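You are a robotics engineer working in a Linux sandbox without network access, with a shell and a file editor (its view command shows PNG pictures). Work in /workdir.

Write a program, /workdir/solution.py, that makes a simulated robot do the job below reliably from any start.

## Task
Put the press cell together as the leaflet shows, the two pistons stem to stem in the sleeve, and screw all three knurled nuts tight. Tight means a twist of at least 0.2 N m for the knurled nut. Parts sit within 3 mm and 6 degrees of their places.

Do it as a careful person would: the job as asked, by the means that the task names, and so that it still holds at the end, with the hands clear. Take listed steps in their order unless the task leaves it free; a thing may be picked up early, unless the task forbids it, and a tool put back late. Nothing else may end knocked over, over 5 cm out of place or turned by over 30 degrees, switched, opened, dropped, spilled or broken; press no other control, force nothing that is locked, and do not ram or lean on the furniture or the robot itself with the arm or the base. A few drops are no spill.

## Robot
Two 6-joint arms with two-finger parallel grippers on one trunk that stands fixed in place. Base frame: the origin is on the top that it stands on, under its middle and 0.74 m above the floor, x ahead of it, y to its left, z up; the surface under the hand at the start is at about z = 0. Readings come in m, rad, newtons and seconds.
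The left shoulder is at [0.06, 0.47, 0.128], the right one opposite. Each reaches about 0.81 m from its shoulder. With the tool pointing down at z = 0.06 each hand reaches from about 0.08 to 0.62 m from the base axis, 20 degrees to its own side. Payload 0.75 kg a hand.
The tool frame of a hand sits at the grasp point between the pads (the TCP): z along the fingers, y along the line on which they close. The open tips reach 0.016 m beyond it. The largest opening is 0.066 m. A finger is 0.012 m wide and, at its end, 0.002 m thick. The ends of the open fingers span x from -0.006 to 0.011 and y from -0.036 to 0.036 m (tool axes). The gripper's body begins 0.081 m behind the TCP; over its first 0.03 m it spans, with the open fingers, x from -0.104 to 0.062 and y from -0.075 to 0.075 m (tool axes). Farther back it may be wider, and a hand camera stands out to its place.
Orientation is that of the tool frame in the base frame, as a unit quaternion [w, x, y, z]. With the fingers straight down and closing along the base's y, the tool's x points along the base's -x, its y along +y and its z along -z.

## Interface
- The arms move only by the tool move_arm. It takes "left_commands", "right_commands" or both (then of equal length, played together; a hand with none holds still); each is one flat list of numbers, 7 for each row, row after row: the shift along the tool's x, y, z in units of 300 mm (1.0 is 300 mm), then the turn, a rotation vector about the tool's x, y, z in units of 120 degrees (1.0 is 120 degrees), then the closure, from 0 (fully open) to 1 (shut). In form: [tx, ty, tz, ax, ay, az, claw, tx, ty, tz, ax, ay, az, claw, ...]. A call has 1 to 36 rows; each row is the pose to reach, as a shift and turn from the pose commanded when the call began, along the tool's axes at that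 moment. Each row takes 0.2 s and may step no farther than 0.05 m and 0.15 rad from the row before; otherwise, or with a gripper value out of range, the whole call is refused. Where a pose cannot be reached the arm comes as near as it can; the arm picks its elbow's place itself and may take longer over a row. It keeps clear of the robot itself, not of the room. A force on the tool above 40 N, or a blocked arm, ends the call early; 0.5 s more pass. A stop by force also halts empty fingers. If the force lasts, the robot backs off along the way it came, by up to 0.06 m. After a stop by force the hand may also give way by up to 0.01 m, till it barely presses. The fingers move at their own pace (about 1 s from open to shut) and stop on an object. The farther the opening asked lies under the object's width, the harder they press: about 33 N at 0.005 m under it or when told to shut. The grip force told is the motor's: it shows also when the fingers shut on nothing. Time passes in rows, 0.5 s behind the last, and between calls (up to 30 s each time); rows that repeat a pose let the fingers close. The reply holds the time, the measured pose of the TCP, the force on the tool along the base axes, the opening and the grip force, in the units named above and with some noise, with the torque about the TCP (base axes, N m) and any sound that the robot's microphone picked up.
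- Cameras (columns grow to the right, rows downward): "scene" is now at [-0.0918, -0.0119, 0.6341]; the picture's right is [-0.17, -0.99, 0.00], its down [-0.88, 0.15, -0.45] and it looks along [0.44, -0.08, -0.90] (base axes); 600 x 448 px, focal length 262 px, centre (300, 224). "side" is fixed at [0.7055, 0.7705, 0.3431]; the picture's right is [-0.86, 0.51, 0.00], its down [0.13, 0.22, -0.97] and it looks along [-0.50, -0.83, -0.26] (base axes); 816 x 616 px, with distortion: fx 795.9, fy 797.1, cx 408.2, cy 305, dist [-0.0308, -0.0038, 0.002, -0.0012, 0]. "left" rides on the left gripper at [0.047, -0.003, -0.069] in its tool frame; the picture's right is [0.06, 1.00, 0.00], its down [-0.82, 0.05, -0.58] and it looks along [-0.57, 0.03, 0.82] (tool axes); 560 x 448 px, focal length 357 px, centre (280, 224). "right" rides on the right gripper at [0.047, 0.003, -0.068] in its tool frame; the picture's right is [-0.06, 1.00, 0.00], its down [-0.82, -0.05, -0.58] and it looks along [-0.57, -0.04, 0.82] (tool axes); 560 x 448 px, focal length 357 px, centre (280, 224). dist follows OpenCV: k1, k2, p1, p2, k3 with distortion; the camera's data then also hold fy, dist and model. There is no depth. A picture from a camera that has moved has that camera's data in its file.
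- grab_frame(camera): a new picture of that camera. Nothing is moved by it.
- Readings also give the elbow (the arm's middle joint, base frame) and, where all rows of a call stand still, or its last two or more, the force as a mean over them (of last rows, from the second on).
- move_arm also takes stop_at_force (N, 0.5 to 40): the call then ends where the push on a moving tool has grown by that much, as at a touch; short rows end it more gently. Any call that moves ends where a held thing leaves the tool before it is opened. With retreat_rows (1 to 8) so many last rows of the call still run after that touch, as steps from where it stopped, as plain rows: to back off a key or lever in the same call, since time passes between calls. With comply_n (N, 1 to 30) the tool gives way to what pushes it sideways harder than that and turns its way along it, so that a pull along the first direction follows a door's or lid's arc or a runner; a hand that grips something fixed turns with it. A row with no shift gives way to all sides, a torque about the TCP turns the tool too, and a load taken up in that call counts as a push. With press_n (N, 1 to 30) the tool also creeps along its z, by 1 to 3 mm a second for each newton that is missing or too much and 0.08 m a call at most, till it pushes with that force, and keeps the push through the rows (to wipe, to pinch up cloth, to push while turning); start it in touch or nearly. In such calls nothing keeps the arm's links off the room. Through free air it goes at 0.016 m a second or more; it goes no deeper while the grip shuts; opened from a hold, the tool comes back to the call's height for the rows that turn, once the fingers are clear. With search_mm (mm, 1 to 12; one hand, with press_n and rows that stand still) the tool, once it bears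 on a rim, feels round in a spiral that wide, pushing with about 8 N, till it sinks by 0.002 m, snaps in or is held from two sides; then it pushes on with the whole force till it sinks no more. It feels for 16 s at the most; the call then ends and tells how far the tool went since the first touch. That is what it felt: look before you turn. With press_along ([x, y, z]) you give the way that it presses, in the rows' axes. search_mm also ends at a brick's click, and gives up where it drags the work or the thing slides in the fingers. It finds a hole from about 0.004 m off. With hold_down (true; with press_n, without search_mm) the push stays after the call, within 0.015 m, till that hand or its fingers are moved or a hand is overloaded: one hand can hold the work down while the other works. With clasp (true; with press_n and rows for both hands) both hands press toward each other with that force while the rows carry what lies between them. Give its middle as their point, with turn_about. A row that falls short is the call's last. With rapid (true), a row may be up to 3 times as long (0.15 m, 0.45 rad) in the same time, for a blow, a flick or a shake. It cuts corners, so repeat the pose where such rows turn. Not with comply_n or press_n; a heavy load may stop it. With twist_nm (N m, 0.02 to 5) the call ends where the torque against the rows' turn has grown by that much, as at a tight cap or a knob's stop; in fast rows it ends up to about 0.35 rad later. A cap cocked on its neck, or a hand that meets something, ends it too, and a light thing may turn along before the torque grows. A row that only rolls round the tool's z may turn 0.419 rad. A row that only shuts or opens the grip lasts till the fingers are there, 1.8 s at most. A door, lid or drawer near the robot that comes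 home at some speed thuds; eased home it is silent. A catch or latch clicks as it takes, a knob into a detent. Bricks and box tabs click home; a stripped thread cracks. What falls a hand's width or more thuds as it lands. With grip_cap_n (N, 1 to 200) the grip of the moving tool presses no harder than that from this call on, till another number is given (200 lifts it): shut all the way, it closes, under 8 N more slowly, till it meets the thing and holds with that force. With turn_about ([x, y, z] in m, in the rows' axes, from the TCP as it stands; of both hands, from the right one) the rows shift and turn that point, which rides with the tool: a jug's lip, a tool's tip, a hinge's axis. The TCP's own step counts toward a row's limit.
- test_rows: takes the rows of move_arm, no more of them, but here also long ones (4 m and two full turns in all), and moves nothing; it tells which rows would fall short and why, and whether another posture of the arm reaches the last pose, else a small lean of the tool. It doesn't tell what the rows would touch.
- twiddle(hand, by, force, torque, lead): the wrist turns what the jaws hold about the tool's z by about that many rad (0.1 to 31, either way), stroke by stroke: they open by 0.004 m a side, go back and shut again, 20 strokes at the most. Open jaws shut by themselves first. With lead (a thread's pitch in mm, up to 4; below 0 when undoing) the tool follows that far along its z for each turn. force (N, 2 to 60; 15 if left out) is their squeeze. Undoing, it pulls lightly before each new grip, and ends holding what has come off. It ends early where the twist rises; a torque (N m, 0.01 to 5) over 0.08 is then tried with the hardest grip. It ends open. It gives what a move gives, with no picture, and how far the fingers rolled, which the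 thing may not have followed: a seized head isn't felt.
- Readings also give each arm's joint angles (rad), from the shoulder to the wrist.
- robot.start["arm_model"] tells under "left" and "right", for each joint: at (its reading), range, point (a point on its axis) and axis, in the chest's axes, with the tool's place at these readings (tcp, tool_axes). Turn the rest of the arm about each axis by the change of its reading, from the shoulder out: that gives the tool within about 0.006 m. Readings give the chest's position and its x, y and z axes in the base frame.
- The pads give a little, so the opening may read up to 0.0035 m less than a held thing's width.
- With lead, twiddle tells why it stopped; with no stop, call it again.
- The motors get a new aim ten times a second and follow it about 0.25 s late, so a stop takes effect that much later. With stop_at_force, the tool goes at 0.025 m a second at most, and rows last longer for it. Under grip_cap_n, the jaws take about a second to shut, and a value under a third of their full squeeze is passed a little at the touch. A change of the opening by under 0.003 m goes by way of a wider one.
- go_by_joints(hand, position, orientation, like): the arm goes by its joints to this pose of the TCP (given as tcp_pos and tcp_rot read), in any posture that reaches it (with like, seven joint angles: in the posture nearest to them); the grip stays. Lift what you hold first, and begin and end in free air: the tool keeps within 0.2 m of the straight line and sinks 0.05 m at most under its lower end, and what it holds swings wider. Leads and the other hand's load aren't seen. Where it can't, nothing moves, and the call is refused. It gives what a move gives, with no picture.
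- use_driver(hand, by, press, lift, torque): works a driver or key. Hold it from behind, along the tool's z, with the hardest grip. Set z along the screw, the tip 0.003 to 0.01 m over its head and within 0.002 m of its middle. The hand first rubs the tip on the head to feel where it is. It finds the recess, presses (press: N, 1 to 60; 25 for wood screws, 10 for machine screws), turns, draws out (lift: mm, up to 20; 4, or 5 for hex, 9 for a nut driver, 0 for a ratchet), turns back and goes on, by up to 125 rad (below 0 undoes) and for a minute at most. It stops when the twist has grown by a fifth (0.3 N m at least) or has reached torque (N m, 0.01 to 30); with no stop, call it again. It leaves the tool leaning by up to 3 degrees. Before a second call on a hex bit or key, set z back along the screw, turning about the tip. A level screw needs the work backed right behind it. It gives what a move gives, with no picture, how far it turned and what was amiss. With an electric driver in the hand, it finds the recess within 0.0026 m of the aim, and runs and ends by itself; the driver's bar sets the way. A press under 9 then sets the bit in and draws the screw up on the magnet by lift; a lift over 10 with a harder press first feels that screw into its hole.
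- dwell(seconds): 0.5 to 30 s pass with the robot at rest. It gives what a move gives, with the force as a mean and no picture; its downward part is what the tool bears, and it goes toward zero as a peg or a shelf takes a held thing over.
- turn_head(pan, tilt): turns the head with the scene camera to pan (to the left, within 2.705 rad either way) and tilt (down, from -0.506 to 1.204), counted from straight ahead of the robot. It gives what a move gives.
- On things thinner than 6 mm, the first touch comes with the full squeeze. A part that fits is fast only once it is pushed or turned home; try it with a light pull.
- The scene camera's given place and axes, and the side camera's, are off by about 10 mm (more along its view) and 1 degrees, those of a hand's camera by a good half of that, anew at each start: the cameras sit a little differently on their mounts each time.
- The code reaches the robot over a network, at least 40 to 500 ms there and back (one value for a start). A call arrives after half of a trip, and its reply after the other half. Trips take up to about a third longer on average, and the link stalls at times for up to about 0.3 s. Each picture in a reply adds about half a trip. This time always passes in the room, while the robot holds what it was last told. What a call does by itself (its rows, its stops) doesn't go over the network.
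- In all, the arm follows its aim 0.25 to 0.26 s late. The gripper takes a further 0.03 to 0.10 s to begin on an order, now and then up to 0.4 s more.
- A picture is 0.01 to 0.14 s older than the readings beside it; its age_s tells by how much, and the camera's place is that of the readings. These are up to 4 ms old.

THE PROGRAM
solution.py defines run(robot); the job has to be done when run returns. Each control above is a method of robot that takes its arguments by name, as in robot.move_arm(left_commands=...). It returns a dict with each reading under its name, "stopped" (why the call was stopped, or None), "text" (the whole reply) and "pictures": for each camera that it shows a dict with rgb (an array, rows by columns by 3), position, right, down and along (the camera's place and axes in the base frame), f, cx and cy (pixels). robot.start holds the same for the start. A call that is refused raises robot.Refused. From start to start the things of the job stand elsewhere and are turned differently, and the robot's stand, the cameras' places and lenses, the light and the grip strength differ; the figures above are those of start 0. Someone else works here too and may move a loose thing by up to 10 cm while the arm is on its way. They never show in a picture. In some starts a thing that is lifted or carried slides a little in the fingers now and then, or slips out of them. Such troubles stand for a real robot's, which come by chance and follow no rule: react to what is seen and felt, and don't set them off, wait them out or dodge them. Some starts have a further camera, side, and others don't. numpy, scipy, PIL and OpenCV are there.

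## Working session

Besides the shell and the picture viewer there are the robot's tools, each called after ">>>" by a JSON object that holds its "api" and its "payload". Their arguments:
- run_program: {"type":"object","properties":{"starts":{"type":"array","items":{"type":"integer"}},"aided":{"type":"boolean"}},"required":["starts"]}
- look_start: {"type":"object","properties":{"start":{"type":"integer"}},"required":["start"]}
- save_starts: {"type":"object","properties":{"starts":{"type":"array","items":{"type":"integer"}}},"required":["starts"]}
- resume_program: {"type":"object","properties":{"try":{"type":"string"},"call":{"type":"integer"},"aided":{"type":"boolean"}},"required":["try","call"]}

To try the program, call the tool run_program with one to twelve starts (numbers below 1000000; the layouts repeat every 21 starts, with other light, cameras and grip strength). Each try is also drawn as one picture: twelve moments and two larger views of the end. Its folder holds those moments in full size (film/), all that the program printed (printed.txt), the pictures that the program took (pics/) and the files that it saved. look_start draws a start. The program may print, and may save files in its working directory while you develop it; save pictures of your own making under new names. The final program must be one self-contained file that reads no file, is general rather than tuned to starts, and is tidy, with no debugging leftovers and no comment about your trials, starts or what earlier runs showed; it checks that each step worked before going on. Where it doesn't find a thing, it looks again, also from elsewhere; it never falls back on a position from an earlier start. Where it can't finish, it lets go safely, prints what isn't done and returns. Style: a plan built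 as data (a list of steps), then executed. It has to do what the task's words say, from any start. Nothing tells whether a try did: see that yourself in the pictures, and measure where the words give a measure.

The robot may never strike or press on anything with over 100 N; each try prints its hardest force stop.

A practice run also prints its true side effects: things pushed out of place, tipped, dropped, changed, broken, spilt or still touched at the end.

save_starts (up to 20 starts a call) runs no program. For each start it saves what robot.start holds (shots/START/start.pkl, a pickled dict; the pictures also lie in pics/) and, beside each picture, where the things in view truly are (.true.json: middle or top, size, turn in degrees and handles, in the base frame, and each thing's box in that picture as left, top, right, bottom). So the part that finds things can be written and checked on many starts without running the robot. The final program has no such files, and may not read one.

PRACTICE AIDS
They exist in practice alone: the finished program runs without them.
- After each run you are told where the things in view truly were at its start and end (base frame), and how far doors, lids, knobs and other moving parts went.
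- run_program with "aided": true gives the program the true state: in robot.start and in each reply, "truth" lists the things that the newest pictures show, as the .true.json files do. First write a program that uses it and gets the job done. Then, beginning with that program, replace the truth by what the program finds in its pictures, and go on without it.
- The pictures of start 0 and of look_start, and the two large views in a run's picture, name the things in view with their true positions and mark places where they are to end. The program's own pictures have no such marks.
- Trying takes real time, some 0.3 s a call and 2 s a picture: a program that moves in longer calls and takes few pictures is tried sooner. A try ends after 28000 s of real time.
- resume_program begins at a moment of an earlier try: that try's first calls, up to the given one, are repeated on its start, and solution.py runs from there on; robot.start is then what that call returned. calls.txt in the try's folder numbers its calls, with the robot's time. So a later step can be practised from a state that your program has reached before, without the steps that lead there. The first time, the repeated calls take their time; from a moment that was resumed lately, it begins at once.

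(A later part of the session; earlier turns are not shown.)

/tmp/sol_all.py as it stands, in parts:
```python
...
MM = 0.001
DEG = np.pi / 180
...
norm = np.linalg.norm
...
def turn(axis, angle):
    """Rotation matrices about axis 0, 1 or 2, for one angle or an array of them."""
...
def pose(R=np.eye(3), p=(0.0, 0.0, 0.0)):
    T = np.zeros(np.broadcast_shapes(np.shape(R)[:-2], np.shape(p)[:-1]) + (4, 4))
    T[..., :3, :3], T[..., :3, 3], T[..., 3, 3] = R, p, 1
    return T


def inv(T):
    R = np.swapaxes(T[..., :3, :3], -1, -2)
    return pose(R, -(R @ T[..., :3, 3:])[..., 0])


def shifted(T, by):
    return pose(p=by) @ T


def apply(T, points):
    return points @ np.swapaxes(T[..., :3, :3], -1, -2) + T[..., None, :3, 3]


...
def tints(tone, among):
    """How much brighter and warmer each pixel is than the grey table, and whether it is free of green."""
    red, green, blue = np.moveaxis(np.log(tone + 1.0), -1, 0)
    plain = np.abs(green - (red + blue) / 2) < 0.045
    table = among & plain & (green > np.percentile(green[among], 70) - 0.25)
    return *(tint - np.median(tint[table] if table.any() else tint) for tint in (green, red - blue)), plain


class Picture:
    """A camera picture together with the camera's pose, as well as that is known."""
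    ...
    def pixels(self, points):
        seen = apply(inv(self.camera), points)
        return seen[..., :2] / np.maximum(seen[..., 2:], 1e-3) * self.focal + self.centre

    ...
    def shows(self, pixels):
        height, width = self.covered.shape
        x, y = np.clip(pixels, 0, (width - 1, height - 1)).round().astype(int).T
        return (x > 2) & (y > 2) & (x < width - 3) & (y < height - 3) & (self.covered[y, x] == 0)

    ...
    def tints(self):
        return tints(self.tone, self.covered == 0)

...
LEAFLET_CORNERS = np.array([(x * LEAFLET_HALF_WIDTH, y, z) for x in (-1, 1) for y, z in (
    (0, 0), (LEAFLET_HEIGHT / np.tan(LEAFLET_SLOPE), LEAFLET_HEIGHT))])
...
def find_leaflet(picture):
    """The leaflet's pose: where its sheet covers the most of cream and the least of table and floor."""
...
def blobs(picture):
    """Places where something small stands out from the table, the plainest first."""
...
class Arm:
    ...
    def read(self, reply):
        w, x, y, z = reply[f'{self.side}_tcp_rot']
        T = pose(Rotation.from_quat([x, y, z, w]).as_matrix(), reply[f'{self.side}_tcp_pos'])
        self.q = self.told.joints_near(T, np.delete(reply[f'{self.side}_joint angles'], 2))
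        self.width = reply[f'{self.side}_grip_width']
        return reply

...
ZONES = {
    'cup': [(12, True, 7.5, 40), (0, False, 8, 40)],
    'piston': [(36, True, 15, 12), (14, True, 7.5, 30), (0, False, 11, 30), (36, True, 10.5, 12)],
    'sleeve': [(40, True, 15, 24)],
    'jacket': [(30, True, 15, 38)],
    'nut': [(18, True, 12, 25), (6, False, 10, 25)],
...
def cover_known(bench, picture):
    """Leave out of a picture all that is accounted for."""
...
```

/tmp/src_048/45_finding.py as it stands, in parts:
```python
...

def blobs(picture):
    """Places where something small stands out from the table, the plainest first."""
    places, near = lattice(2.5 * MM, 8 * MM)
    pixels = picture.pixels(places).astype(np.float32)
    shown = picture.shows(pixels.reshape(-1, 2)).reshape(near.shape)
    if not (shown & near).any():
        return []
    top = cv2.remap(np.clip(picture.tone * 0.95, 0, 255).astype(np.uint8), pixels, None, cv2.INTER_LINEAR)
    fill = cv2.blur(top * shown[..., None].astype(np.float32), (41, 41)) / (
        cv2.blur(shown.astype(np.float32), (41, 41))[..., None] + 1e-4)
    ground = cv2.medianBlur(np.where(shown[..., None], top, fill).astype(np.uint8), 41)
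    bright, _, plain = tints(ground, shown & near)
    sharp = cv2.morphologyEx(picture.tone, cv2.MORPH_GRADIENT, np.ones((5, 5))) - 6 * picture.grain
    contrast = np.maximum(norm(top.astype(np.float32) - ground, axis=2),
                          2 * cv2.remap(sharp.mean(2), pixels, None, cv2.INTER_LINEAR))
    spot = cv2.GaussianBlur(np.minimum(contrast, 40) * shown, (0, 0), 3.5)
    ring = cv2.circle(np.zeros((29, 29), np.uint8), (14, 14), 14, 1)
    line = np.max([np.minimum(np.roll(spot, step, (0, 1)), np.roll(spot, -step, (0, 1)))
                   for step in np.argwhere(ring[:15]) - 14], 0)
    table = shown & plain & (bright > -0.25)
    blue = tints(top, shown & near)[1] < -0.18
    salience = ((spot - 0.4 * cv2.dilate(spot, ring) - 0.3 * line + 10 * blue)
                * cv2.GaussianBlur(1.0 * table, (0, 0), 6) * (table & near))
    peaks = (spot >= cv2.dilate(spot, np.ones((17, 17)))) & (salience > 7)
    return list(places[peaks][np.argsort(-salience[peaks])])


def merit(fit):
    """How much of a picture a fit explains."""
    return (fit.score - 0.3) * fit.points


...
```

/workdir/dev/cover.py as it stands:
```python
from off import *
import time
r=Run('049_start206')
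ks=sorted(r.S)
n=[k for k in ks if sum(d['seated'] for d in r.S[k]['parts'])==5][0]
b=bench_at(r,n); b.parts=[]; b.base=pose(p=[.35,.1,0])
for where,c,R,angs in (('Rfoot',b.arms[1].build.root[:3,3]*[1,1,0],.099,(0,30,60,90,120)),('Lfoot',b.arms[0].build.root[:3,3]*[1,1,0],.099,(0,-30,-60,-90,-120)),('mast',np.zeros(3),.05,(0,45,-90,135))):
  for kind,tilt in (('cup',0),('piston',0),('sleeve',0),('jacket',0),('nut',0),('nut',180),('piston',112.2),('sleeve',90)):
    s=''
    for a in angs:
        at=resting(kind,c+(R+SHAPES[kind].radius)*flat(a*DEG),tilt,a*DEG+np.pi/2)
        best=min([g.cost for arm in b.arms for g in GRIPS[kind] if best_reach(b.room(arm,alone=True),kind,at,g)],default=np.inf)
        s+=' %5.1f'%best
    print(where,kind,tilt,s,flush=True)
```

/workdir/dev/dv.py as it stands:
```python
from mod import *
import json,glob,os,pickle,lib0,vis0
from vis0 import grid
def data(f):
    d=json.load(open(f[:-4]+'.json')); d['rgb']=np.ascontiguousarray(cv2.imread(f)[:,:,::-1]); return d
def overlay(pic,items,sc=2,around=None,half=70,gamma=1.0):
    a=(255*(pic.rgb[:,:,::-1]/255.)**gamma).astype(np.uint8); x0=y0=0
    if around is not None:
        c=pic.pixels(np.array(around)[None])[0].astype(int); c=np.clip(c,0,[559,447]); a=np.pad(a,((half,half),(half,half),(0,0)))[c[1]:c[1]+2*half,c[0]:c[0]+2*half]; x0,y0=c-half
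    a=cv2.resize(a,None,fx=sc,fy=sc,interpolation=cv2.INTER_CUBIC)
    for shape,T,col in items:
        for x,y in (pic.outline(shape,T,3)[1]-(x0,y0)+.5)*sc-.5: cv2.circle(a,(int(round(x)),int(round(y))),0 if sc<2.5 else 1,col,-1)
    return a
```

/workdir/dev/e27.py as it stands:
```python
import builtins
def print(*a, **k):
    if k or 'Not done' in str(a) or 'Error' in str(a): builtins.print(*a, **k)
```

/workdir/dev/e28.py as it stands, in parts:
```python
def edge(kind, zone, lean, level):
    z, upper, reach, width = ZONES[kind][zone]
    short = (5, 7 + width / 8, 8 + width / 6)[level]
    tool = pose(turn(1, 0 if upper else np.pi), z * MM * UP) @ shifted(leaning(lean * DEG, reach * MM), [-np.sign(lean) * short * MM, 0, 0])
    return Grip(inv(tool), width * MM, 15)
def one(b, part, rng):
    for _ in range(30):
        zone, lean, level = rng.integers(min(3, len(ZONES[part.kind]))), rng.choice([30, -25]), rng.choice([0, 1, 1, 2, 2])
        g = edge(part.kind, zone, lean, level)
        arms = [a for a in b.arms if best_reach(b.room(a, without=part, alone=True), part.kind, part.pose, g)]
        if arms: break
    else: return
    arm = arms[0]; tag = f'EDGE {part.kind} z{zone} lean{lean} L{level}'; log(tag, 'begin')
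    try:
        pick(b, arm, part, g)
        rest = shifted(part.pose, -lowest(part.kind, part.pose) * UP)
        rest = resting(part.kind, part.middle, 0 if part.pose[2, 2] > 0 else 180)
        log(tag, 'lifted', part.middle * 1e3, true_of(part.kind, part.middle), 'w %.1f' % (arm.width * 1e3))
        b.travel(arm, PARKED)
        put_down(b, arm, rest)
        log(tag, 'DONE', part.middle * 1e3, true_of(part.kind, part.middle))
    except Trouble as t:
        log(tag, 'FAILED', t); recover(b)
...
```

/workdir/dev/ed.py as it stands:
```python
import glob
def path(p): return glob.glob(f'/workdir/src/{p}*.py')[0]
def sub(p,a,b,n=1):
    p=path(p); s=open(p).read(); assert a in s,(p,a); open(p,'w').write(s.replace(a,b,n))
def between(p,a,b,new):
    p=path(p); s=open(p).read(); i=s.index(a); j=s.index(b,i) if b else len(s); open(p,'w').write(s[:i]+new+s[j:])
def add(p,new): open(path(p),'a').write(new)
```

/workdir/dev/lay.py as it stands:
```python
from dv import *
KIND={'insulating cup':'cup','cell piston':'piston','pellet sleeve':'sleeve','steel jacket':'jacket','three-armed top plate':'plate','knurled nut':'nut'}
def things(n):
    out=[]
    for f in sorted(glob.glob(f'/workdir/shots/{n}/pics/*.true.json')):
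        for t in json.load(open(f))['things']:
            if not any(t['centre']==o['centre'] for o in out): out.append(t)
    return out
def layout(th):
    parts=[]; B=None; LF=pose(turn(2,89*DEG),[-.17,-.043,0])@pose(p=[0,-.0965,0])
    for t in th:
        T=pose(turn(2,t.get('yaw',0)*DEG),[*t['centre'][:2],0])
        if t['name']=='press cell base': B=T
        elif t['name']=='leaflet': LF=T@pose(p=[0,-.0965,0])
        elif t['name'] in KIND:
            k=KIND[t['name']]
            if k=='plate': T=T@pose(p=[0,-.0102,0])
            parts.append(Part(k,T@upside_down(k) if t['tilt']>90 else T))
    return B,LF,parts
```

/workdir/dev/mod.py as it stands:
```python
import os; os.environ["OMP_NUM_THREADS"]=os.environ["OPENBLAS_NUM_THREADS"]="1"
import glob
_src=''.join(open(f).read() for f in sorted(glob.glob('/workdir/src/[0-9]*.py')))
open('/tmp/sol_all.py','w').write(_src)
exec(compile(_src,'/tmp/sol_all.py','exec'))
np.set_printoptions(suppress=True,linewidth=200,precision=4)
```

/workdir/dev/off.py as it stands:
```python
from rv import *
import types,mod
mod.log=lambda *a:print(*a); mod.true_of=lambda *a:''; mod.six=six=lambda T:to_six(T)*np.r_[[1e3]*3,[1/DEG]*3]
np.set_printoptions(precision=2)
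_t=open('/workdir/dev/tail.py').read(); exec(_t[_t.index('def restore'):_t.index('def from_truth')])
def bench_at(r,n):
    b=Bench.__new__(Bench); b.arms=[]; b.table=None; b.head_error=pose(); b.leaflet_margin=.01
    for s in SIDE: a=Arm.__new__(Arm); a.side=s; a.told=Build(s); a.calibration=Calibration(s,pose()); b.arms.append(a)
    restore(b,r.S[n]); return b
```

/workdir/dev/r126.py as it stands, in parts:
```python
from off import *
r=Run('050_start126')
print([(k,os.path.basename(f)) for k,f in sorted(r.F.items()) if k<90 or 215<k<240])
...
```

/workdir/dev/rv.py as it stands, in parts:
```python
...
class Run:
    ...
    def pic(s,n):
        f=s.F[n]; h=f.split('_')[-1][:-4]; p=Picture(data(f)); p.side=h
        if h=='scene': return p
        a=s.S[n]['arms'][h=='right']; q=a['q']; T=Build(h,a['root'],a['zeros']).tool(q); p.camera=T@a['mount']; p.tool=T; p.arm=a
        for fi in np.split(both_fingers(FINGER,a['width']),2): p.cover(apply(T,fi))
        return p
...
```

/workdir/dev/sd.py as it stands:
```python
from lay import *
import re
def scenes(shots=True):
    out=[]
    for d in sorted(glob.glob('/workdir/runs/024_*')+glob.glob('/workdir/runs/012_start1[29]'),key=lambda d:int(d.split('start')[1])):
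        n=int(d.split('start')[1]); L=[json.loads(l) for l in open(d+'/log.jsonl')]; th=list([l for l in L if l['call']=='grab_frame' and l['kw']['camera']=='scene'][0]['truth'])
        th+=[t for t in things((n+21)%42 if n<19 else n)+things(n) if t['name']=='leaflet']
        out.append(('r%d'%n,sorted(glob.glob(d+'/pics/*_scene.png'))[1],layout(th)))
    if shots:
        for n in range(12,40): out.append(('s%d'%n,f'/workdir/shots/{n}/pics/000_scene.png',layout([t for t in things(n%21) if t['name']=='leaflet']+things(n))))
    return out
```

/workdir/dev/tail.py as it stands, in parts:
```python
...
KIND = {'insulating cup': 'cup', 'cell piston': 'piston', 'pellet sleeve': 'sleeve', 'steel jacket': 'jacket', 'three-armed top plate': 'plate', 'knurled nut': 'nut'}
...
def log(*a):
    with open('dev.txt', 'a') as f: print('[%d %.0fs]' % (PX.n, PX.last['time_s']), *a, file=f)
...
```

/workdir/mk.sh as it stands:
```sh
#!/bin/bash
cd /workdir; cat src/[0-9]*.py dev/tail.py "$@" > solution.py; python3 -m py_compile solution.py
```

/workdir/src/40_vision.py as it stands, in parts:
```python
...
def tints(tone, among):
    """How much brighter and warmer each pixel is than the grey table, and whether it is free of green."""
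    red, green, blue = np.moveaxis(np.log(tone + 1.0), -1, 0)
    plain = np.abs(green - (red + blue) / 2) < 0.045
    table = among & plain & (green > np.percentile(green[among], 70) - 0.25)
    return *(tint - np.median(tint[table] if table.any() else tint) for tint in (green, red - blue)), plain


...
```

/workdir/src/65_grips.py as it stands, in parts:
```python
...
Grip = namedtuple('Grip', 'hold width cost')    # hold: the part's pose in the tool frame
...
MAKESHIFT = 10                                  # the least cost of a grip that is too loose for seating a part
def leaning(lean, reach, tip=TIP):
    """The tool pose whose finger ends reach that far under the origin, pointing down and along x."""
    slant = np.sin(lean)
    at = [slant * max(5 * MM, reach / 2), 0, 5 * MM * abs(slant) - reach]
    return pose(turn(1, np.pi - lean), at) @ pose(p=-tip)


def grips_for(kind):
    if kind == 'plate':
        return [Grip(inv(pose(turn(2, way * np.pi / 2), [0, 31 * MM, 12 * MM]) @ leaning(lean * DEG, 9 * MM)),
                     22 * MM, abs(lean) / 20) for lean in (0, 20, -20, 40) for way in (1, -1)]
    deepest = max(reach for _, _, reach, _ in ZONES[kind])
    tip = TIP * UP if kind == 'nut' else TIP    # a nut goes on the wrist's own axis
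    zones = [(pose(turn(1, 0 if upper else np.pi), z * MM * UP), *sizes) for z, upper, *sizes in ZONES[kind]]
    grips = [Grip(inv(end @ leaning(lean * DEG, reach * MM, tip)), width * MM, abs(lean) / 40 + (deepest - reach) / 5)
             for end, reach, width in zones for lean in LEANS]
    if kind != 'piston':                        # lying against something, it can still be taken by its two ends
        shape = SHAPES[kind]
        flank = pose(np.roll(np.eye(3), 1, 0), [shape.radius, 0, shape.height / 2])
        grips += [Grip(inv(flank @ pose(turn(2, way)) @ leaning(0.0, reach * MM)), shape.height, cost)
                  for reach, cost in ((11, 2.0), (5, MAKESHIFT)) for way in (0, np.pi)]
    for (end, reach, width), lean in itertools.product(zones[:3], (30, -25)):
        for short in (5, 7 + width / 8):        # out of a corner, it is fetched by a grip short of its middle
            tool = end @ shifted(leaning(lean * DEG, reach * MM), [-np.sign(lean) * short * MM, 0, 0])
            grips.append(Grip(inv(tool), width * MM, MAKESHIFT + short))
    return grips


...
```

View /workdir/v/a.png

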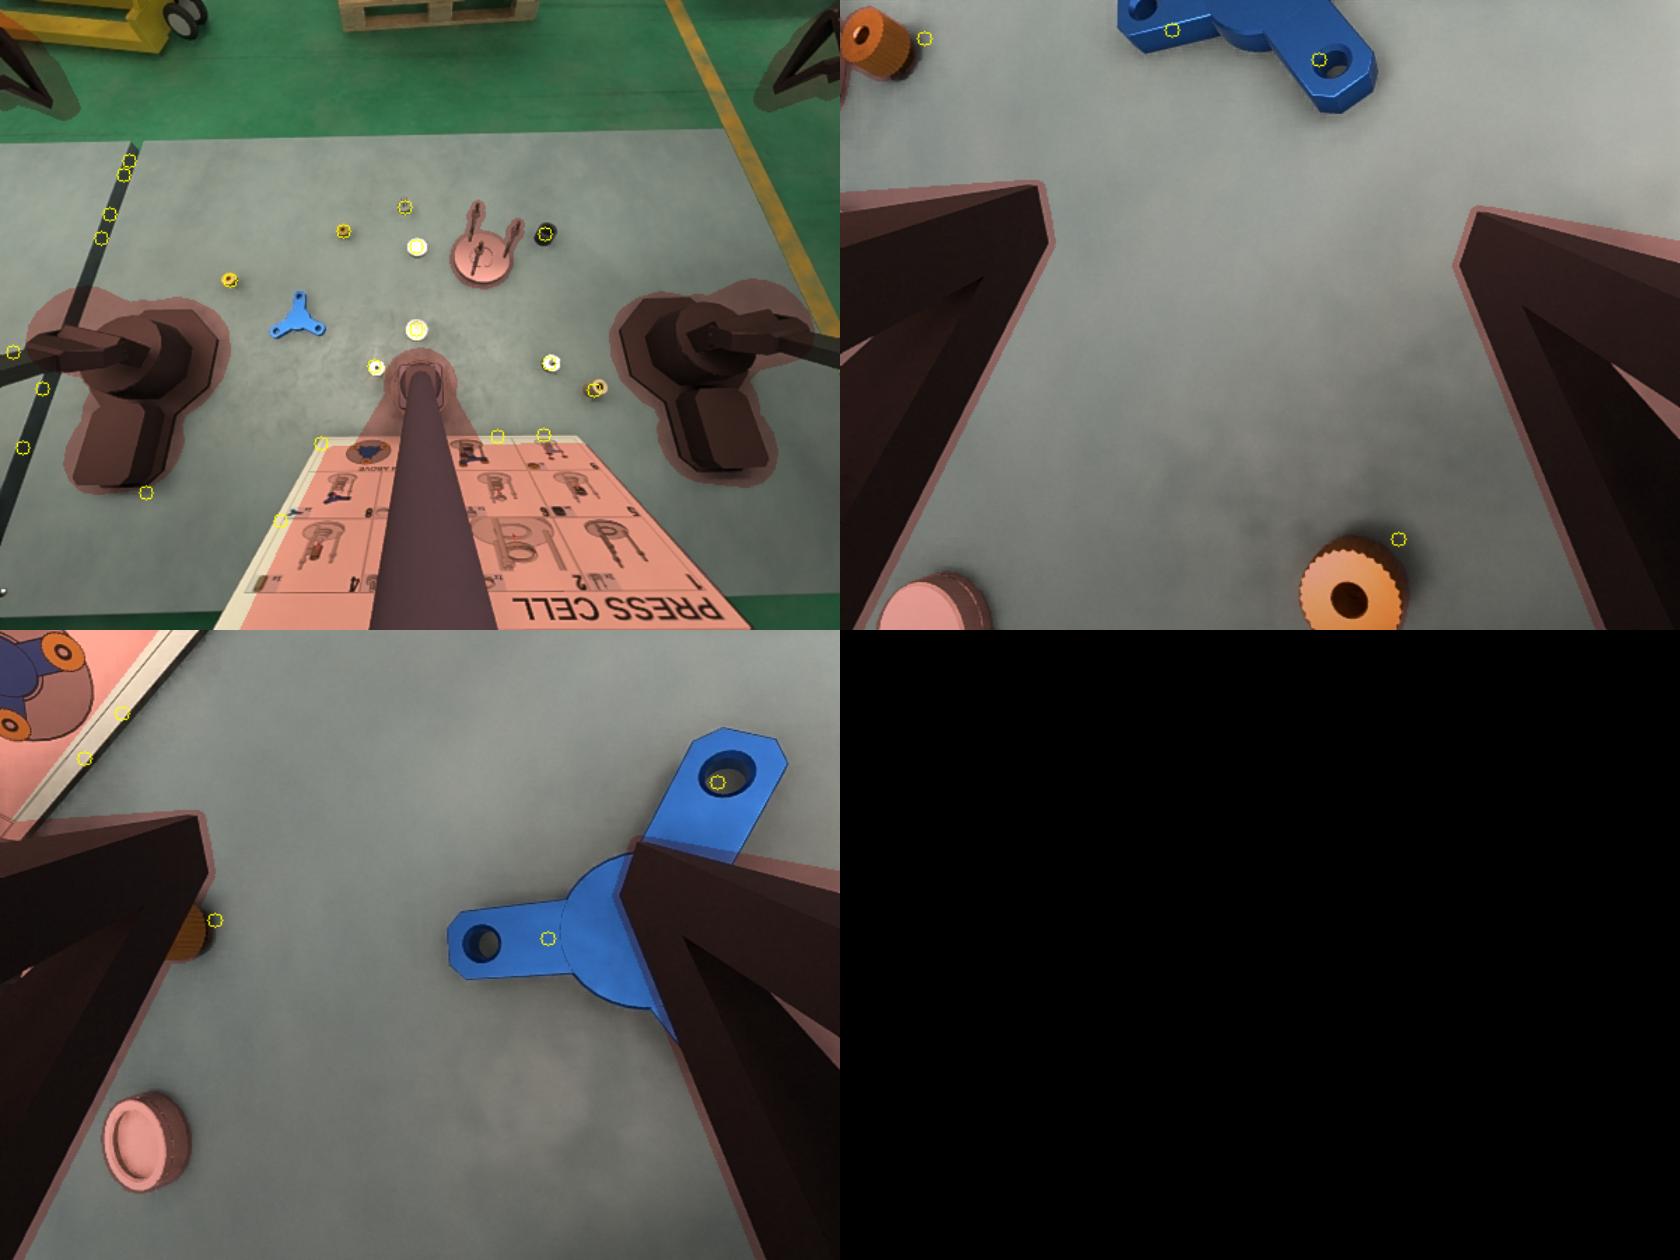

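```bash
cd /workdir/dev; cat > r126b.py <<'E'
from off import *
import inspect as I
r=Run('050_start126')
src=open('/workdir/src/45_finding.py').read(); s=src[src.index('def blobs'):src.index('def merit')].replace('def blobs','def blobs2').replace('    return list(places[peaks]','    return locals()\n    return list(places[peaks]')
exec(s)
for n in (54,89):
    b=bench_at(r,n); p=r.pic(n); p.camera=p.camera@b.head_error; cover_known(b,p)
    L=blobs2(p); P=L['places']; near=norm(P-[.15,.226,.008],axis=-1)<.07
    pk=(L['spot']>=cv2.dilate(L['spot'],np.ones((17,17))))&near
    lg=np.log(L['ground']+1.); g=lg[...,1]-(lg[...,0]+lg[...,2])/2
    for i,j in np.argwhere(pk): print(n,P[i,j]*1e3,'spot',L['spot'][i,j],'ring',cv2.dilate(L['spot'],L['ring'])[i,j],'line',L['line'][i,j],'blue',L['blue'][i,j],tints(L['top'],L['shown']&L['near'])[1][i,j],'table',L['table'][i,j],'sal',L['salience'][i,j],'g',g[i,j],L['top'][i,j])
    print(np.percentile(g[L['shown']&(norm(P-[.25,0,0],axis=-1)<.25)],[5,50,95]))
E
timeout 300 python3 r126b.py; ls ../shots | wc -l; ls | grep -i blob; grep -l "blobs(" *.py
```

```text
54 [132.5 230.    8. ] spot 39.99305 ring 39.83483 line 34.240673 blue True -0.5501550602499758 table False sal 0.0 g 0.05386619731357367 [142 198 243]
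[0.03 0.03 0.04]
89 [137.5 227.5   8. ] spot 39.99383 ring 39.748943 line 35.124226 blue True -0.5504964542788962 table False sal 0.0 g 0.05077630456953308 [142 197 243]
[0.03 0.03 0.04]
40
r126.py
t36.py
t37.py
t40.py
t41.py
t45.py
```

```bash
cd /workdir/dev; cat t45.py; echo; cat > cast.py <<'E'
from dv import *
seen={}
for d in sorted(glob.glob('/workdir/runs/*_start*'))+sorted(glob.glob('/workdir/shots/*')):
    try: st=int(d.split('start')[-1]) if 'runs' in d else int(d.split('/')[-1])
    except: continue
    if st in seen or not glob.glob(d+'/pics/000_scene.png'): continue
    row=[]
    for cam in ('scene','left','right'):
        p=Picture(data(d+f'/pics/000_{cam}.png'))
        R,G,B=np.moveaxis(np.log(p.tone+1),-1,0); g=G-(R+B)/2
        P=np.stack(np.meshgrid(np.arange(.1,.5,.01),np.arange(-.4,.3,.01),[0.]),-1).reshape(-1,3)
        px=p.pixels(P); x,y=px[p.shows(px)].round().astype(int).T
        k=G[y,x]>np.percentile(G[y,x],70)-.25
        row+=[np.median(g[y,x][k])]
        if cam=='scene': row+=[np.percentile(g[g>.08],[10,50]) if (g>.08).any() else [0,0]][0].tolist() if (g>.08).any() else [0,0]
    seen[st]=row
A=np.array(list(seen.values())); print(len(A)); print(np.percentile(A,[0,2,10,50,90,98,100],axis=0)); ks=np.array(list(seen))
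for c in (0,3,4): o=np.argsort(A[:,c]); print(ks[o[:4]],ks[o[-6:]],A[o[-6:],c])
E
timeout 500 python3 cast.py
```

```text
from sd import *
import time,types
C=pickle.load(open('/tmp/c36.pkl','rb')); ims=[]
class A(Arm):
    def __init__(s,side): s.calibration=Calibration(side,pose()); s.q=PARKED; s.width=OPEN; s.part=None
for name,f,(B,LF,parts) in scenes(False):
    p=Picture(data(f)); L,F=C[name]
    b=types.SimpleNamespace(base=B,leaflet=L,arms=[A(s) for s in SIDE],parts=[]); cover_known(b,p)
    bl=blobs(p); off=(F.pose-B)[:2,3]; used=set(); s=[]
    for pl in bl:
        d=[norm(q.middle[:2]+off-pl[:2]) for q in parts]; k=int(np.argmin(d))
        if d[k]<.03+.03*(parts[k].kind=='plate'): used.add(k); s.append('%s%.0f'%(parts[k].kind[:2],1e3*norm(parts[k].middle[:2]-pl[:2])))
        else: s.append('[]')
    print(name,*s,'MISS',[q.kind for k,q in enumerate(parts) if k not in used])
    a=p.rgb[:,:,::-1].copy(); a[p.covered>0,2]=200
    for k,pl in enumerate(bl): x,y=p.pixels(pl[None])[0].astype(int); cv2.circle(a,(x,y),10,(0,0,255)); cv2.putText(a,str(k),(x+8,y-8),0,.35,(0,255,255))
    ims.append(a)
cv2.imwrite('/workdir/v/a.png',grid([ims[k] for k in (0,1,4,6,8,12)],3))

123
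[[-0.0004  0.1022  0.1566 -0.0011  0.0013]
 [ 0.0026  0.1092  0.1631  0.0027  0.0028]
 [ 0.0087  0.1187  0.1773  0.0064  0.0076]
 [ 0.0158  0.147   0.2051  0.0157  0.0156]
 [ 0.0223  0.1722  0.2175  0.0233  0.0244]
 [ 0.0244  0.1796  0.2232  0.0279  0.03  ]
 [ 0.0338  0.1854  0.2248  0.0366  0.0321]]
[91 31 88 56] [ 94  69  35  63  95 126] [0.0234 0.0238 0.024  0.0247 0.0248 0.0338]
[82 16 19 88] [210  69  70 112 207   7] [0.0273 0.0276 0.0279 0.028  0.0323 0.0366]
[21 91  8 82] [  0 114 204  23  26  22] [0.027  0.0274 0.0289 0.0309 0.0319 0.0321]
```

```bash
cd /workdir/dev; cat > reg.py <<'E'
from off import *
import sys
mod.log=lambda *a:0
def mk(c,w):
    def t(tone, among):
        red, green, blue = np.moveaxis(np.log(tone + 1.0), -1, 0)
        plain = np.abs(green - (red + blue) / 2-c) < w
        table = among & plain & (green > np.percentile(green[among], 70) - 0.25)
        return *(tint - np.median(tint[table] if table.any() else tint) for tint in (green, red - blue)), plain
    return t
runs={}
for d in sorted(glob.glob('/workdir/runs/0[45]*')):
    if os.path.exists(d+'/states.pkl') and os.path.exists(d+'/pics/010_scene.png'): runs[int(d.split('start')[1])]=os.path.basename(d)
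for st,name in list(sorted(runs.items()))[int(sys.argv[1])::2]:
    try:
        r=Run(name); ns=[k for k,f in sorted(r.F.items()) if 'scene' in f]
        n=[k for k in ns if r.S[k]['extra'].get('calibrated') and not r.S[k]['parts']][-1]
        th=r.L[n].get('truth') or r.L[ns[0]].get('truth')
        if not th: continue
    except Exception as e: continue
    out=name
    for c,w in ((0,.045),(.015,.055)):
        mod.tints=mk(c,w); mod.DICE=np.random.default_rng(0)
        b=bench_at(r,n); p=r.pic(n); p.camera=p.camera@b.head_error
        L=find_leaflet(p); lt=[t for t in th if t['name']=='leaflet']
        if L is not None: b.leaflet=L
        if lt and L is not None:
            T=pose(turn(2,lt[0]['yaw']*DEG),[*lt[0]['centre'][:2],0])@pose(p=[0,-.0965,0]); le=norm(apply(L,LEAFLET_CORNERS)-apply(T,LEAFLET_CORNERS),axis=1).max()*1e3
        else: le=-1
        cover_known(b,p); bl=np.array(blobs(p)); rk=[]
        for t in th:
            if t['name'] in KIND:
                d=norm(bl[:,:2]-t['centre'][:2],axis=1); k=np.flatnonzero(d<.035); rk.append((k[0] if len(k) else 99,KIND[t['name']]))
        out+=' | leaf %3.0f n %2d worst %2d %-6s'%(le,len(bl),*max(rk))
    print(out,flush=True)
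E
(timeout 560 python3 reg.py 0 > /tmp/reg0.txt 2>&1 &) ; timeout 560 python3 reg.py 1 > /tmp/reg1.txt 2>&1; sleep 5; sort /tmp/reg0.txt /tmp/reg1.txt
```

```text
042_start82 | leaf  13 n 19 worst  9 plate  | leaf  13 n 19 worst  9 plate 
043_start84 | leaf  -1 n 15 worst  9 jacket | leaf  -1 n 15 worst  9 jacket
043_start86 | leaf  -1 n 17 worst  9 piston | leaf  -1 n 20 worst  9 piston
043_start88 | leaf  -1 n 13 worst  9 cup    | leaf  -1 n 13 worst  9 cup   
043_start89 | leaf  -1 n 16 worst  9 jacket | leaf  -1 n 16 worst  9 jacket
043_start92 | leaf  -1 n 11 worst  9 piston | leaf  -1 n 11 worst  9 piston
043_start94 | leaf  14 n 14 worst 99 plate  | leaf  14 n 15 worst  9 plate 
046_start105 | leaf  -1 n 19 worst 10 jacket | leaf  -1 n 20 worst 10 jacket
046_start107 | leaf  -1 n 14 worst  9 piston | leaf  -1 n 15 worst  9 piston
046_start121 | leaf  -1 n 16 worst  9 jacket | leaf  -1 n 16 worst  9 jacket
046_start98 | leaf  -1 n 17 worst 10 jacket | leaf  -1 n 17 worst 10 jacket
047_start108 | leaf  -1 n 14 worst 99 plate  | leaf  -1 n 16 worst  9 jacket
047_start111 | leaf  -1 n 18 worst  9 nut    | leaf  -1 n 18 worst  9 nut   
047_start113 | leaf  -1 n 11 worst  9 piston | leaf  -1 n 11 worst  9 piston
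047_start116 | leaf  -1 n 17 worst  9 piston | leaf  -1 n 17 worst  9 piston
049_start212 | leaf  -1 n 21 worst  9 piston | leaf  -1 n 21 worst  9 piston
050_start123 | leaf  10 n 15 worst  9 piston | leaf  10 n 15 worst  9 piston
050_start124 | leaf  21 n 18 worst  9 piston | leaf  21 n 18 worst  9 piston
050_start126 | leaf  -1 n 20 worst 99 plate  | leaf  -1 n 21 worst  9 jacket
050_start128 | leaf  -1 n 16 worst  9 jacket | leaf  -1 n 17 worst  9 jacket
050_start130 | leaf  -1 n 15 worst 10 cup    | leaf  -1 n 17 worst 10 cup   
```

```bash
cd /workdir/dev; diff -r ../src /tmp/src_048; python3 - <<'E'
from ed import *
sub('40',"plain = np.abs(green - (red + blue) / 2) < 0.045","plain = np.abs(green - (red + blue) / 2 - 0.015) < 0.055    # the table itself is a trace green")
between('65',"    for (end, reach, width), lean in itertools.product(zones[:3]","    return grips\n","""    # out of a corner, it can be fetched by a grip a little short of its middle
    grips += [Grip(inv(end @ shifted(leaning(lean * DEG, reach * MM), [-np.sign(lean) * 5 * MM, 0, 0])),
                   width * MM, MAKESHIFT) for end, reach, width in zones for lean in (30, -15, -25)]
""")
E
sed -n 20,52p ../src/65_grips.py
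sed -i "s| and os.path.exists(d+'/pics/010_scene.png')| and not os.path.exists(d+'/pics/010_scene.png')|" reg.py
(timeout 540 python3 reg.py 0 > /tmp/reg0.txt 2>&1 &) ; timeout 540 python3 reg.py 1 > /tmp/reg1.txt 2>&1; sleep 8; sort /tmp/reg0.txt /tmp/reg1.txt
```

```text
diff -r ../src/65_grips.py /tmp/src_048/65_grips.py
19d18
< MAKESHIFT = 10                                  # the least cost of a grip that is too loose for seating a part
35,37c34,36
<     zones = [(pose(turn(1, 0 if upper else np.pi), z * MM * UP), *sizes) for z, upper, *sizes in ZONES[kind]]
<     grips = [Grip(inv(end @ leaning(lean * DEG, reach * MM, tip)), width * MM, abs(lean) / 40 + (deepest - reach) / 5)
<              for end, reach, width in zones for lean in LEANS]
---
>     grips = [Grip(inv(pose(turn(1, 0 if upper else np.pi), z * MM * UP) @ leaning(lean * DEG, reach * MM, tip)),
>                   width * MM, abs(lean) / 40 + (deepest - reach) / 5)
>              for z, upper, reach, width in ZONES[kind] for lean in LEANS]
41,46c40,41
<         grips += [Grip(inv(flank @ pose(turn(2, way)) @ leaning(0.0, reach * MM)), shape.height, cost)
<                   for reach, cost in ((11, 2.0), (5, MAKESHIFT)) for way in (0, np.pi)]
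<     for (end, reach, width), lean in itertools.product(zones[:3], (30, -25)):
<         for short in (5, 7 + width / 8):        # out of a corner, it is fetched by a grip short of its middle
<             tool = end @ shifted(leaning(lean * DEG, reach * MM), [-np.sign(lean) * short * MM, 0, 0])
<             grips.append(Grip(inv(tool), width * MM, MAKESHIFT + short))
---
>         grips += [Grip(inv(flank @ pose(turn(2, way)) @ leaning(0.0, 11 * MM)), shape.height, 2.0)
>                   for way in (0, np.pi)]
85c80
<     if not len(T) or (in_cell and grip.cost >= MAKESHIFT):
---
>     if not len(T):
diff -r ../src/85_screw.py /tmp/src_048/85_screw.py
77d76
<         self.reckon()


def leaning(lean, reach, tip=TIP):
    """The tool pose whose finger ends reach that far under the origin, pointing down and along x."""
    slant = np.sin(lean)
    at = [slant * max(5 * MM, reach / 2), 0, 5 * MM * abs(slant) - reach]
    return pose(turn(1, np.pi - lean), at) @ pose(p=-tip)


def grips_for(kind):
    if kind == 'plate':
        return [Grip(inv(pose(turn(2, way * np.pi / 2), [0, 31 * MM, 12 * MM]) @ leaning(lean * DEG, 9 * MM)),
                     22 * MM, abs(lean) / 20) for lean in (0, 20, -20, 40) for way in (1, -1)]
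    deepest = max(reach for _, _, reach, _ in ZONES[kind])
    tip = TIP * UP if kind == 'nut' else TIP    # a nut goes on the wrist's own axis
    zones = [(pose(turn(1, 0 if upper else np.pi), z * MM * UP), *sizes) for z, upper, *sizes in ZONES[kind]]
    grips = [Grip(inv(end @ leaning(lean * DEG, reach * MM, tip)), width * MM, abs(lean) / 40 + (deepest - reach) / 5)
             for end, reach, width in zones for lean in LEANS]
    if kind != 'piston':                        # lying against something, it can still be taken by its two ends
        shape = SHAPES[kind]
        flank = pose(np.roll(np.eye(3), 1, 0), [shape.radius, 0, shape.height / 2])
        grips += [Grip(inv(flank @ pose(turn(2, way)) @ leaning(0.0, reach * MM)), shape.height, cost)
                  for reach, cost in ((11, 2.0), (5, MAKESHIFT)) for way in (0, np.pi)]
    # out of a corner, it can be fetched by a grip a little short of its middle
    grips += [Grip(inv(end @ shifted(leaning(lean * DEG, reach * MM), [-np.sign(lean) * 5 * MM, 0, 0])),
                   width * MM, MAKESHIFT) for end, reach, width in zones for lean in (30, -15, -25)]
    return grips


GRIPS = {kind: grips_for(kind) for kind in SHAPES}
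STAND_OFF = pose(p=[0, 0, -55 * MM])            # from a grasp back to where the hand looks first
GATE = 0.14                                     # a part this high is clear of the posts
SPARE = 16 * MM                                 # how much wider than a part the fingers open
042_start83 | leaf  -1 n 10 worst  9 jacket | leaf  -1 n 10 worst  9 jacket
043_start85 | leaf   5 n 16 worst  9 plate  | leaf   5 n 17 worst  9 plate 
043_start90 | leaf  -1 n 17 worst  9 nut    | leaf  -1 n 18 worst  9 nut   
043_start91 | leaf  -1 n 17 worst  9 plate  | leaf  -1 n 17 worst  9 plate 
043_start93 | leaf   8 n 17 worst  9 nut    | leaf   6 n 17 worst  9 nut   
043_start95 | leaf  -1 n 15 worst  9 plate  | leaf  -1 n 15 worst  9 jacket
046_start102 | leaf  10 n 16 worst  9 piston | leaf  10 n 16 worst  9 piston
046_start103 | leaf  13 n 14 worst  9 plate  | leaf  13 n 14 worst  9 plate 
046_start104 | leaf  -1 n 11 worst  9 jacket | leaf  -1 n 12 worst  9 jacket
046_start106 | leaf  12 n 14 worst  9 plate  | leaf  12 n 14 worst  9 plate 
046_start96 | leaf  -1 n 17 worst 10 jacket | leaf  -1 n 22 worst 10 jacket
046_start97 | leaf  -1 n 16 worst  9 nut    | leaf  -1 n 16 worst  9 nut   
046_start99 | leaf  -1 n 16 worst  9 jacket | leaf  -1 n 17 worst  9 jacket
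047_start109 | leaf  -1 n 15 worst  9 nut    | leaf  -1 n 16 worst  9 nut   
047_start110 | leaf  -1 n 19 worst  9 jacket | leaf  -1 n 19 worst  9 jacket
047_start112 | leaf  -1 n 15 worst  9 piston | leaf  -1 n 16 worst  9 piston
047_start114 | leaf   8 n 16 worst  9 nut    | leaf   8 n 16 worst  9 nut   
047_start115 | leaf  15 n 16 worst  9 plate  | leaf  15 n 17 worst  9 nut   
047_start117 | leaf  -1 n 16 worst 10 jacket | leaf  -1 n 16 worst 10 jacket
047_start118 | leaf  -1 n 17 worst  9 nut    | leaf  -1 n 17 worst  9 nut   
047_start122 | leaf  -1 n 18 worst 10 jacket | leaf  -1 n 18 worst 10 jacket
049_start206 | leaf  -1 n 18 worst 10 jacket | leaf  -1 n 18 worst 10 jacket
050_start125 | leaf  -1 n 11 worst  9 jacket | leaf  -1 n 11 worst  9 jacket
050_start127 | leaf   5 n 15 worst  9 plate  | leaf   5 n 15 worst  9 plate 
050_start129 | leaf  -1 n 16 worst  9 jacket | leaf  -1 n 18 worst  9 jacket
```

```bash
cd /workdir/dev; sed -i 's/for xy in (.*):$/for xy in ((157,-421),(155,-422)):/' p206.py; sed -i '/^part.pose=resting/,$d' p206.py; (timeout 500 python3 cover.py > /tmp/cover.txt 2>&1 &); timeout 300 python3 p206.py | tail -16 | cut -c1-200; cat plan_all.py; sleep 45; cat /tmp/cover.txt
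```

```text
== (157, -421) 0
left []
right [(2, 50, 2.7), (2, 55, 2.7)]
leg cup [ 157. -421.    6.] right grip 2 55 cost 7.7 7.2 31.7 (array([ 283.28, -114.98,   20.  ]), array([-0.55, -0.84,  0.  ]))
== (157, -421) 180
left []
right [(2, 65, 2.9), (2, 85, 2.9)]
leg cup [ 157. -421.    6.] right grip 2 85 cost 7.9 7.2 30.7 (array([ 276.72, -125.02,   20.  ]), array([0.55, 0.84, 0.  ]))
== (155, -422) 0
left []
right [(2, 50, 2.7), (2, 55, 2.7)]
leg cup [ 155. -422.    6.] right grip 2 55 cost 7.7 7.2 31.7 (array([ 283.28, -114.98,   20.  ]), array([-0.55, -0.84,  0.  ]))
== (155, -422) 180
left []
right [(2, 65, 2.9), (2, 85, 2.9)]
leg cup [ 155. -422.    6.] right grip 2 85 cost 7.9 7.2 30.7 (array([ 276.72, -125.02,   20.  ]), array([0.55, 0.84, 0.  ]))
from off import *
from lay import things,layout
import sys,time
mod.log=lambda *a:None
def fresh(n):
    b=Bench.__new__(Bench); b.arms=[]; b.leaflet_margin=.01
    for s in SIDE:
        a=Arm.__new__(Arm); a.side=s; a.told=Build(s); a.calibration=Calibration(s,pose()); a.q=PARKED; a.part=a.grip=a.hold=None; a.width=OPEN; b.arms.append(a)
    b.base,b.leaflet,b.parts=layout(things(n))
    b.table = cv2.convexHull((np.array([p.middle[:2] for p in b.parts] + [b.base[:2, 3], (0.06, .47), (0.06, -.47), (.16, .47), (.16, -.47)]) / MM).astype(np.float32))
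    return b
def simulate(b):
    out=[]
    for st in PLAN:
        for _ in range(5):
            t=time.time()
            try: leg=first_leg(b,st.kind,st.seat,[])
            except Trouble as e: return out+['FAIL '+str(e)]
            a,p,g=leg.arm,leg.part,leg.grip; k=[x is g for x in GRIPS[st.kind]].index(True)
            r0=best_reach(b.room(a,without=p),p.kind,p.pose,g); w0=b.room(a,margin=.002).way(PARKED,a.build.joints_near(r0.tool@STAND_OFF,r0.q),a.balls(g.width+SPARE))
            a.part,a.hold=p,g.hold; at=b.base@st.seat if leg.rest is None else leg.rest
            r1=best_reach(b.room(a),p.kind,at,g,leg.rest is None); h=GATE-lowest(st.kind,st.seat) if leg.rest is None else .045
            w1=b.room(a,margin=.002).way(a.build.joints_near(shifted(r0.tool,.045*UP),r0.q),a.build.joints_near(shifted(r1.tool,h*UP),r1.q),a.balls(g.width))
            out.append('%s%s%d/%d:%.0f,%.0f%s%s'%(st.kind[:3] if leg.rest is None else '>',a.side[0].upper(),k//len(LEANS),LEANS[k%len(LEANS)],r0.cost,r1.cost,'' if w0 else ' NOWAY0','' if w1 else ' NOWAY1'))
            a.part=None; p.pose=at
            if leg.rest is None: p.seated=True; break
        else: return out+['LOOP']
    return out
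if __name__=='__main__':
    for n in map(int,sys.argv[1:]):
        t=time.time(); print(n,*simulate(fresh(n)),'%.0fs'%(time.time()-t),flush=True)
Rfoot cup 0    0.5   0.5   0.5   0.5   0.8
Rfoot piston 0    inf   inf   inf   inf   inf
Rfoot sleeve 0    inf   inf   inf   inf   inf
Rfoot jacket 0   10.0  10.0  10.0  10.0  10.0
Rfoot nut 0    inf   inf   inf   inf   inf
Rfoot nut 180    inf   inf   inf   inf   inf
Rfoot piston 112.2    inf   inf   inf   inf   inf
Rfoot sleeve 90   10.0  10.0  10.0  10.0   inf
Lfoot cup 0   10.0  10.0  10.0  10.0  10.0
Lfoot piston 0    inf   inf   inf   inf   inf
Lfoot sleeve 0    inf   inf   inf   inf   inf
Lfoot jacket 0   10.0  10.0  10.0  10.0  10.0
Lfoot nut 0    inf   inf   inf   inf   inf
Lfoot nut 180    inf   inf   inf   inf   inf
Lfoot piston 112.2    inf   inf   inf   inf   inf
Lfoot sleeve 90    inf   inf   inf   inf   inf
mast cup 0    0.5   0.5   0.5   inf
```

```bash
cd /workdir/dev; pkill -f cover.py; python3 - <<'E'
from ed import *
between('65',"    # out of a corner, it can","    return grips\n","""    for lean, short in ((30, 5), (-25, 5), (-25, 9)):           # a grip short of its middle gets it out of a corner
        grips += [Grip(inv(end @ shifted(leaning(lean * DEG, reach * MM), [-np.sign(lean) * short * MM, 0, 0])),
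                       width * MM, MAKESHIFT + short) for end, reach, width in zones]
""")
E
(timeout 500 python3 cover.py > /tmp/cover.txt 2>&1 &); timeout 100 python3 p206.py | tail -16 | grep -v "^left" | cut -c1-200; timeout 450 python3 plan_all.py 0 2 7 17 20| cut -c1-330; cat /tmp/cover.txt
```

```text
== (157, -421) 0
right [(2, 55, 2.7), (2, 65, 2.7)]
leg cup [ 157. -421.    6.] right grip 2 55 cost 10.2 9.7 31.7 (array([ 283.28, -114.98,   20.  ]), array([-0.55, -0.84,  0.  ]))
== (157, -421) 180
right [(2, 60, 2.9), (2, 85, 2.9)]
leg cup [ 157. -421.    6.] right grip 2 60 cost 10.4 9.7 30.7 (array([ 276.72, -125.02,   20.  ]), array([0.55, 0.84, 0.  ]))
== (155, -422) 0
right [(2, 55, 2.7), (2, 65, 2.7)]
leg cup [ 155. -422.    6.] right grip 2 55 cost 10.2 9.7 31.7 (array([ 283.28, -114.98,   20.  ]), array([-0.55, -0.84,  0.  ]))
== (155, -422) 180
right [(2, 60, 2.9), (2, 85, 2.9)]
leg cup [ 155. -422.    6.] right grip 2 60 cost 10.4 9.7 30.7 (array([ 276.72, -125.02,   20.  ]), array([0.55, 0.84, 0.  ]))
0 cupR0/60:3,3 pisR3/-15:2,4 sleR0/-15:2,3 jacR0/-15:2,3 >L0/-30:3,3 pisR2/-65:2,2 cupR1/-15:3,3 plaL0/40:3,3 >L0/0:2,2 nutR0/0:3,19 >L0/0:2,2 nutR0/0:3,19 >L0/-15:3,2 nutR0/0:3,19 63s
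2 cupL0/60:3,3 pisR3/-15:2,4 sleR0/-25:3,3 jacL0/-15:2,3 >L0/-30:2,3 pisR2/-30:3,2 cupR1/-15:3,3 plaR0/10:3,3 nutR0/0:2,19 nutR0/0:2,19 >R0/-15:2,2 nutR0/0:2,19 38s
7 cupL0/55:3,4 pisR3/-15:2,5 sleR0/-15:2,3 jacL0/-15:2,3 >R0/65:2,3 pisL2/-30:2,3 cupR1/-15:3,3 plaR0/10:3,3 nutR0/0:2,20 nutR0/0:2,20 nutR0/0:2,19 30s
17 cupR0/55:5,3 pisR3/-15:2,4 sleR0/-15:2,3 jacR0/-15:2,3 >R0/50:3,2 pisR2/-35:2,2 cupR1/-15:3,3 plaL0/40:3,3 nutR0/0:3,19 nutR0/0:3,19 >L0/0:2,3 nutR0/0:3,19 40s
20 cupL0/55:3,3 pisL3/-15:3,4 sleR0/-25:2,3 jacL0/-15:3,3 >R0/-35:2,3 pisR2/-40:3,3 cupR1/-25:3,3 plaR0/40:3,3 >R0/0:2,2 nutL0/0:3,19 >R0/0:2,2 nutL0/0:3,19 >R0/0:2,2 nutL0/0:3,19 57s
Rfoot cup 0    0.5   0.5   0.5   0.5   0.8
Rfoot piston 0   19.0  19.0  19.0  19.0  19.0
Rfoot sleeve 0    inf   inf   inf   inf   inf
Rfoot jacket 0   15.0  15.0  15.0  15.0  15.0
Rfoot nut 0   19.0  19.0  19.0  19.0  19.0
Rfoot nut 180   19.0  19.0  19.0  19.0  19.0
Rfoot piston 112.2    inf   inf   inf   inf   inf
Rfoot sleeve 90   10.0  10.0  10.0  10.0   inf
Lfoot cup 0   15.0  15.0  15.0  15.0  15.0
Lfoot piston 0   19.0  19.0  19.0  19.0  19.0
Lfoot sleeve 0    inf   inf   inf   inf   inf
Lfoot jacket 0   15.0  15.0  15.0  15.0  15.0
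Lfoot nut 0   19.0   inf   inf   inf   inf
Lfoot nut 180   19.0  19.0  19.0  19.0  19.0
Lfoot piston 112.2    inf   inf   inf   inf   inf
Lfoot sleeve 90    inf   inf   inf   inf   inf
mast cup 0    0.5   0.5   0.5   inf
mast piston 0    0.4   0.4  15.0   inf
mast sleeve 0    0.4   0.4  19.0   inf
mast jacket 0    0.4   0.4   0.4   inf
mast nut 0    0.4   0.4  19.0   inf
mast nut 180    1.0   1.1  19.0   inf
mast piston 112.2    inf   inf   inf   inf
mast sleeve 90    2.0   2.0   2.0   inf
```

```bash
cd /workdir/dev; python3 - <<'E'
s=open('e28.py').read()
s=s.replace("short = (5, 7 + width / 8, 8 + width / 6)[level]","short = level")
s=s.replace("zone, lean, level = rng.integers(min(3, len(ZONES[part.kind]))), rng.choice([30, -25]), rng.choice([0, 1, 1, 2, 2])",
 "zone = rng.integers(len(ZONES[part.kind])); lean, level = [(30, 5), (-25, 5), (-25, 9)][rng.choice([0, 1, 1, 2] if part.kind in ('cup', 'jacket') else [2])]")
open('e29.py','w').write(s)
E
cd ..; ./mk.sh dev/e29.py dev/e27.py
```

```text
(no output)
```

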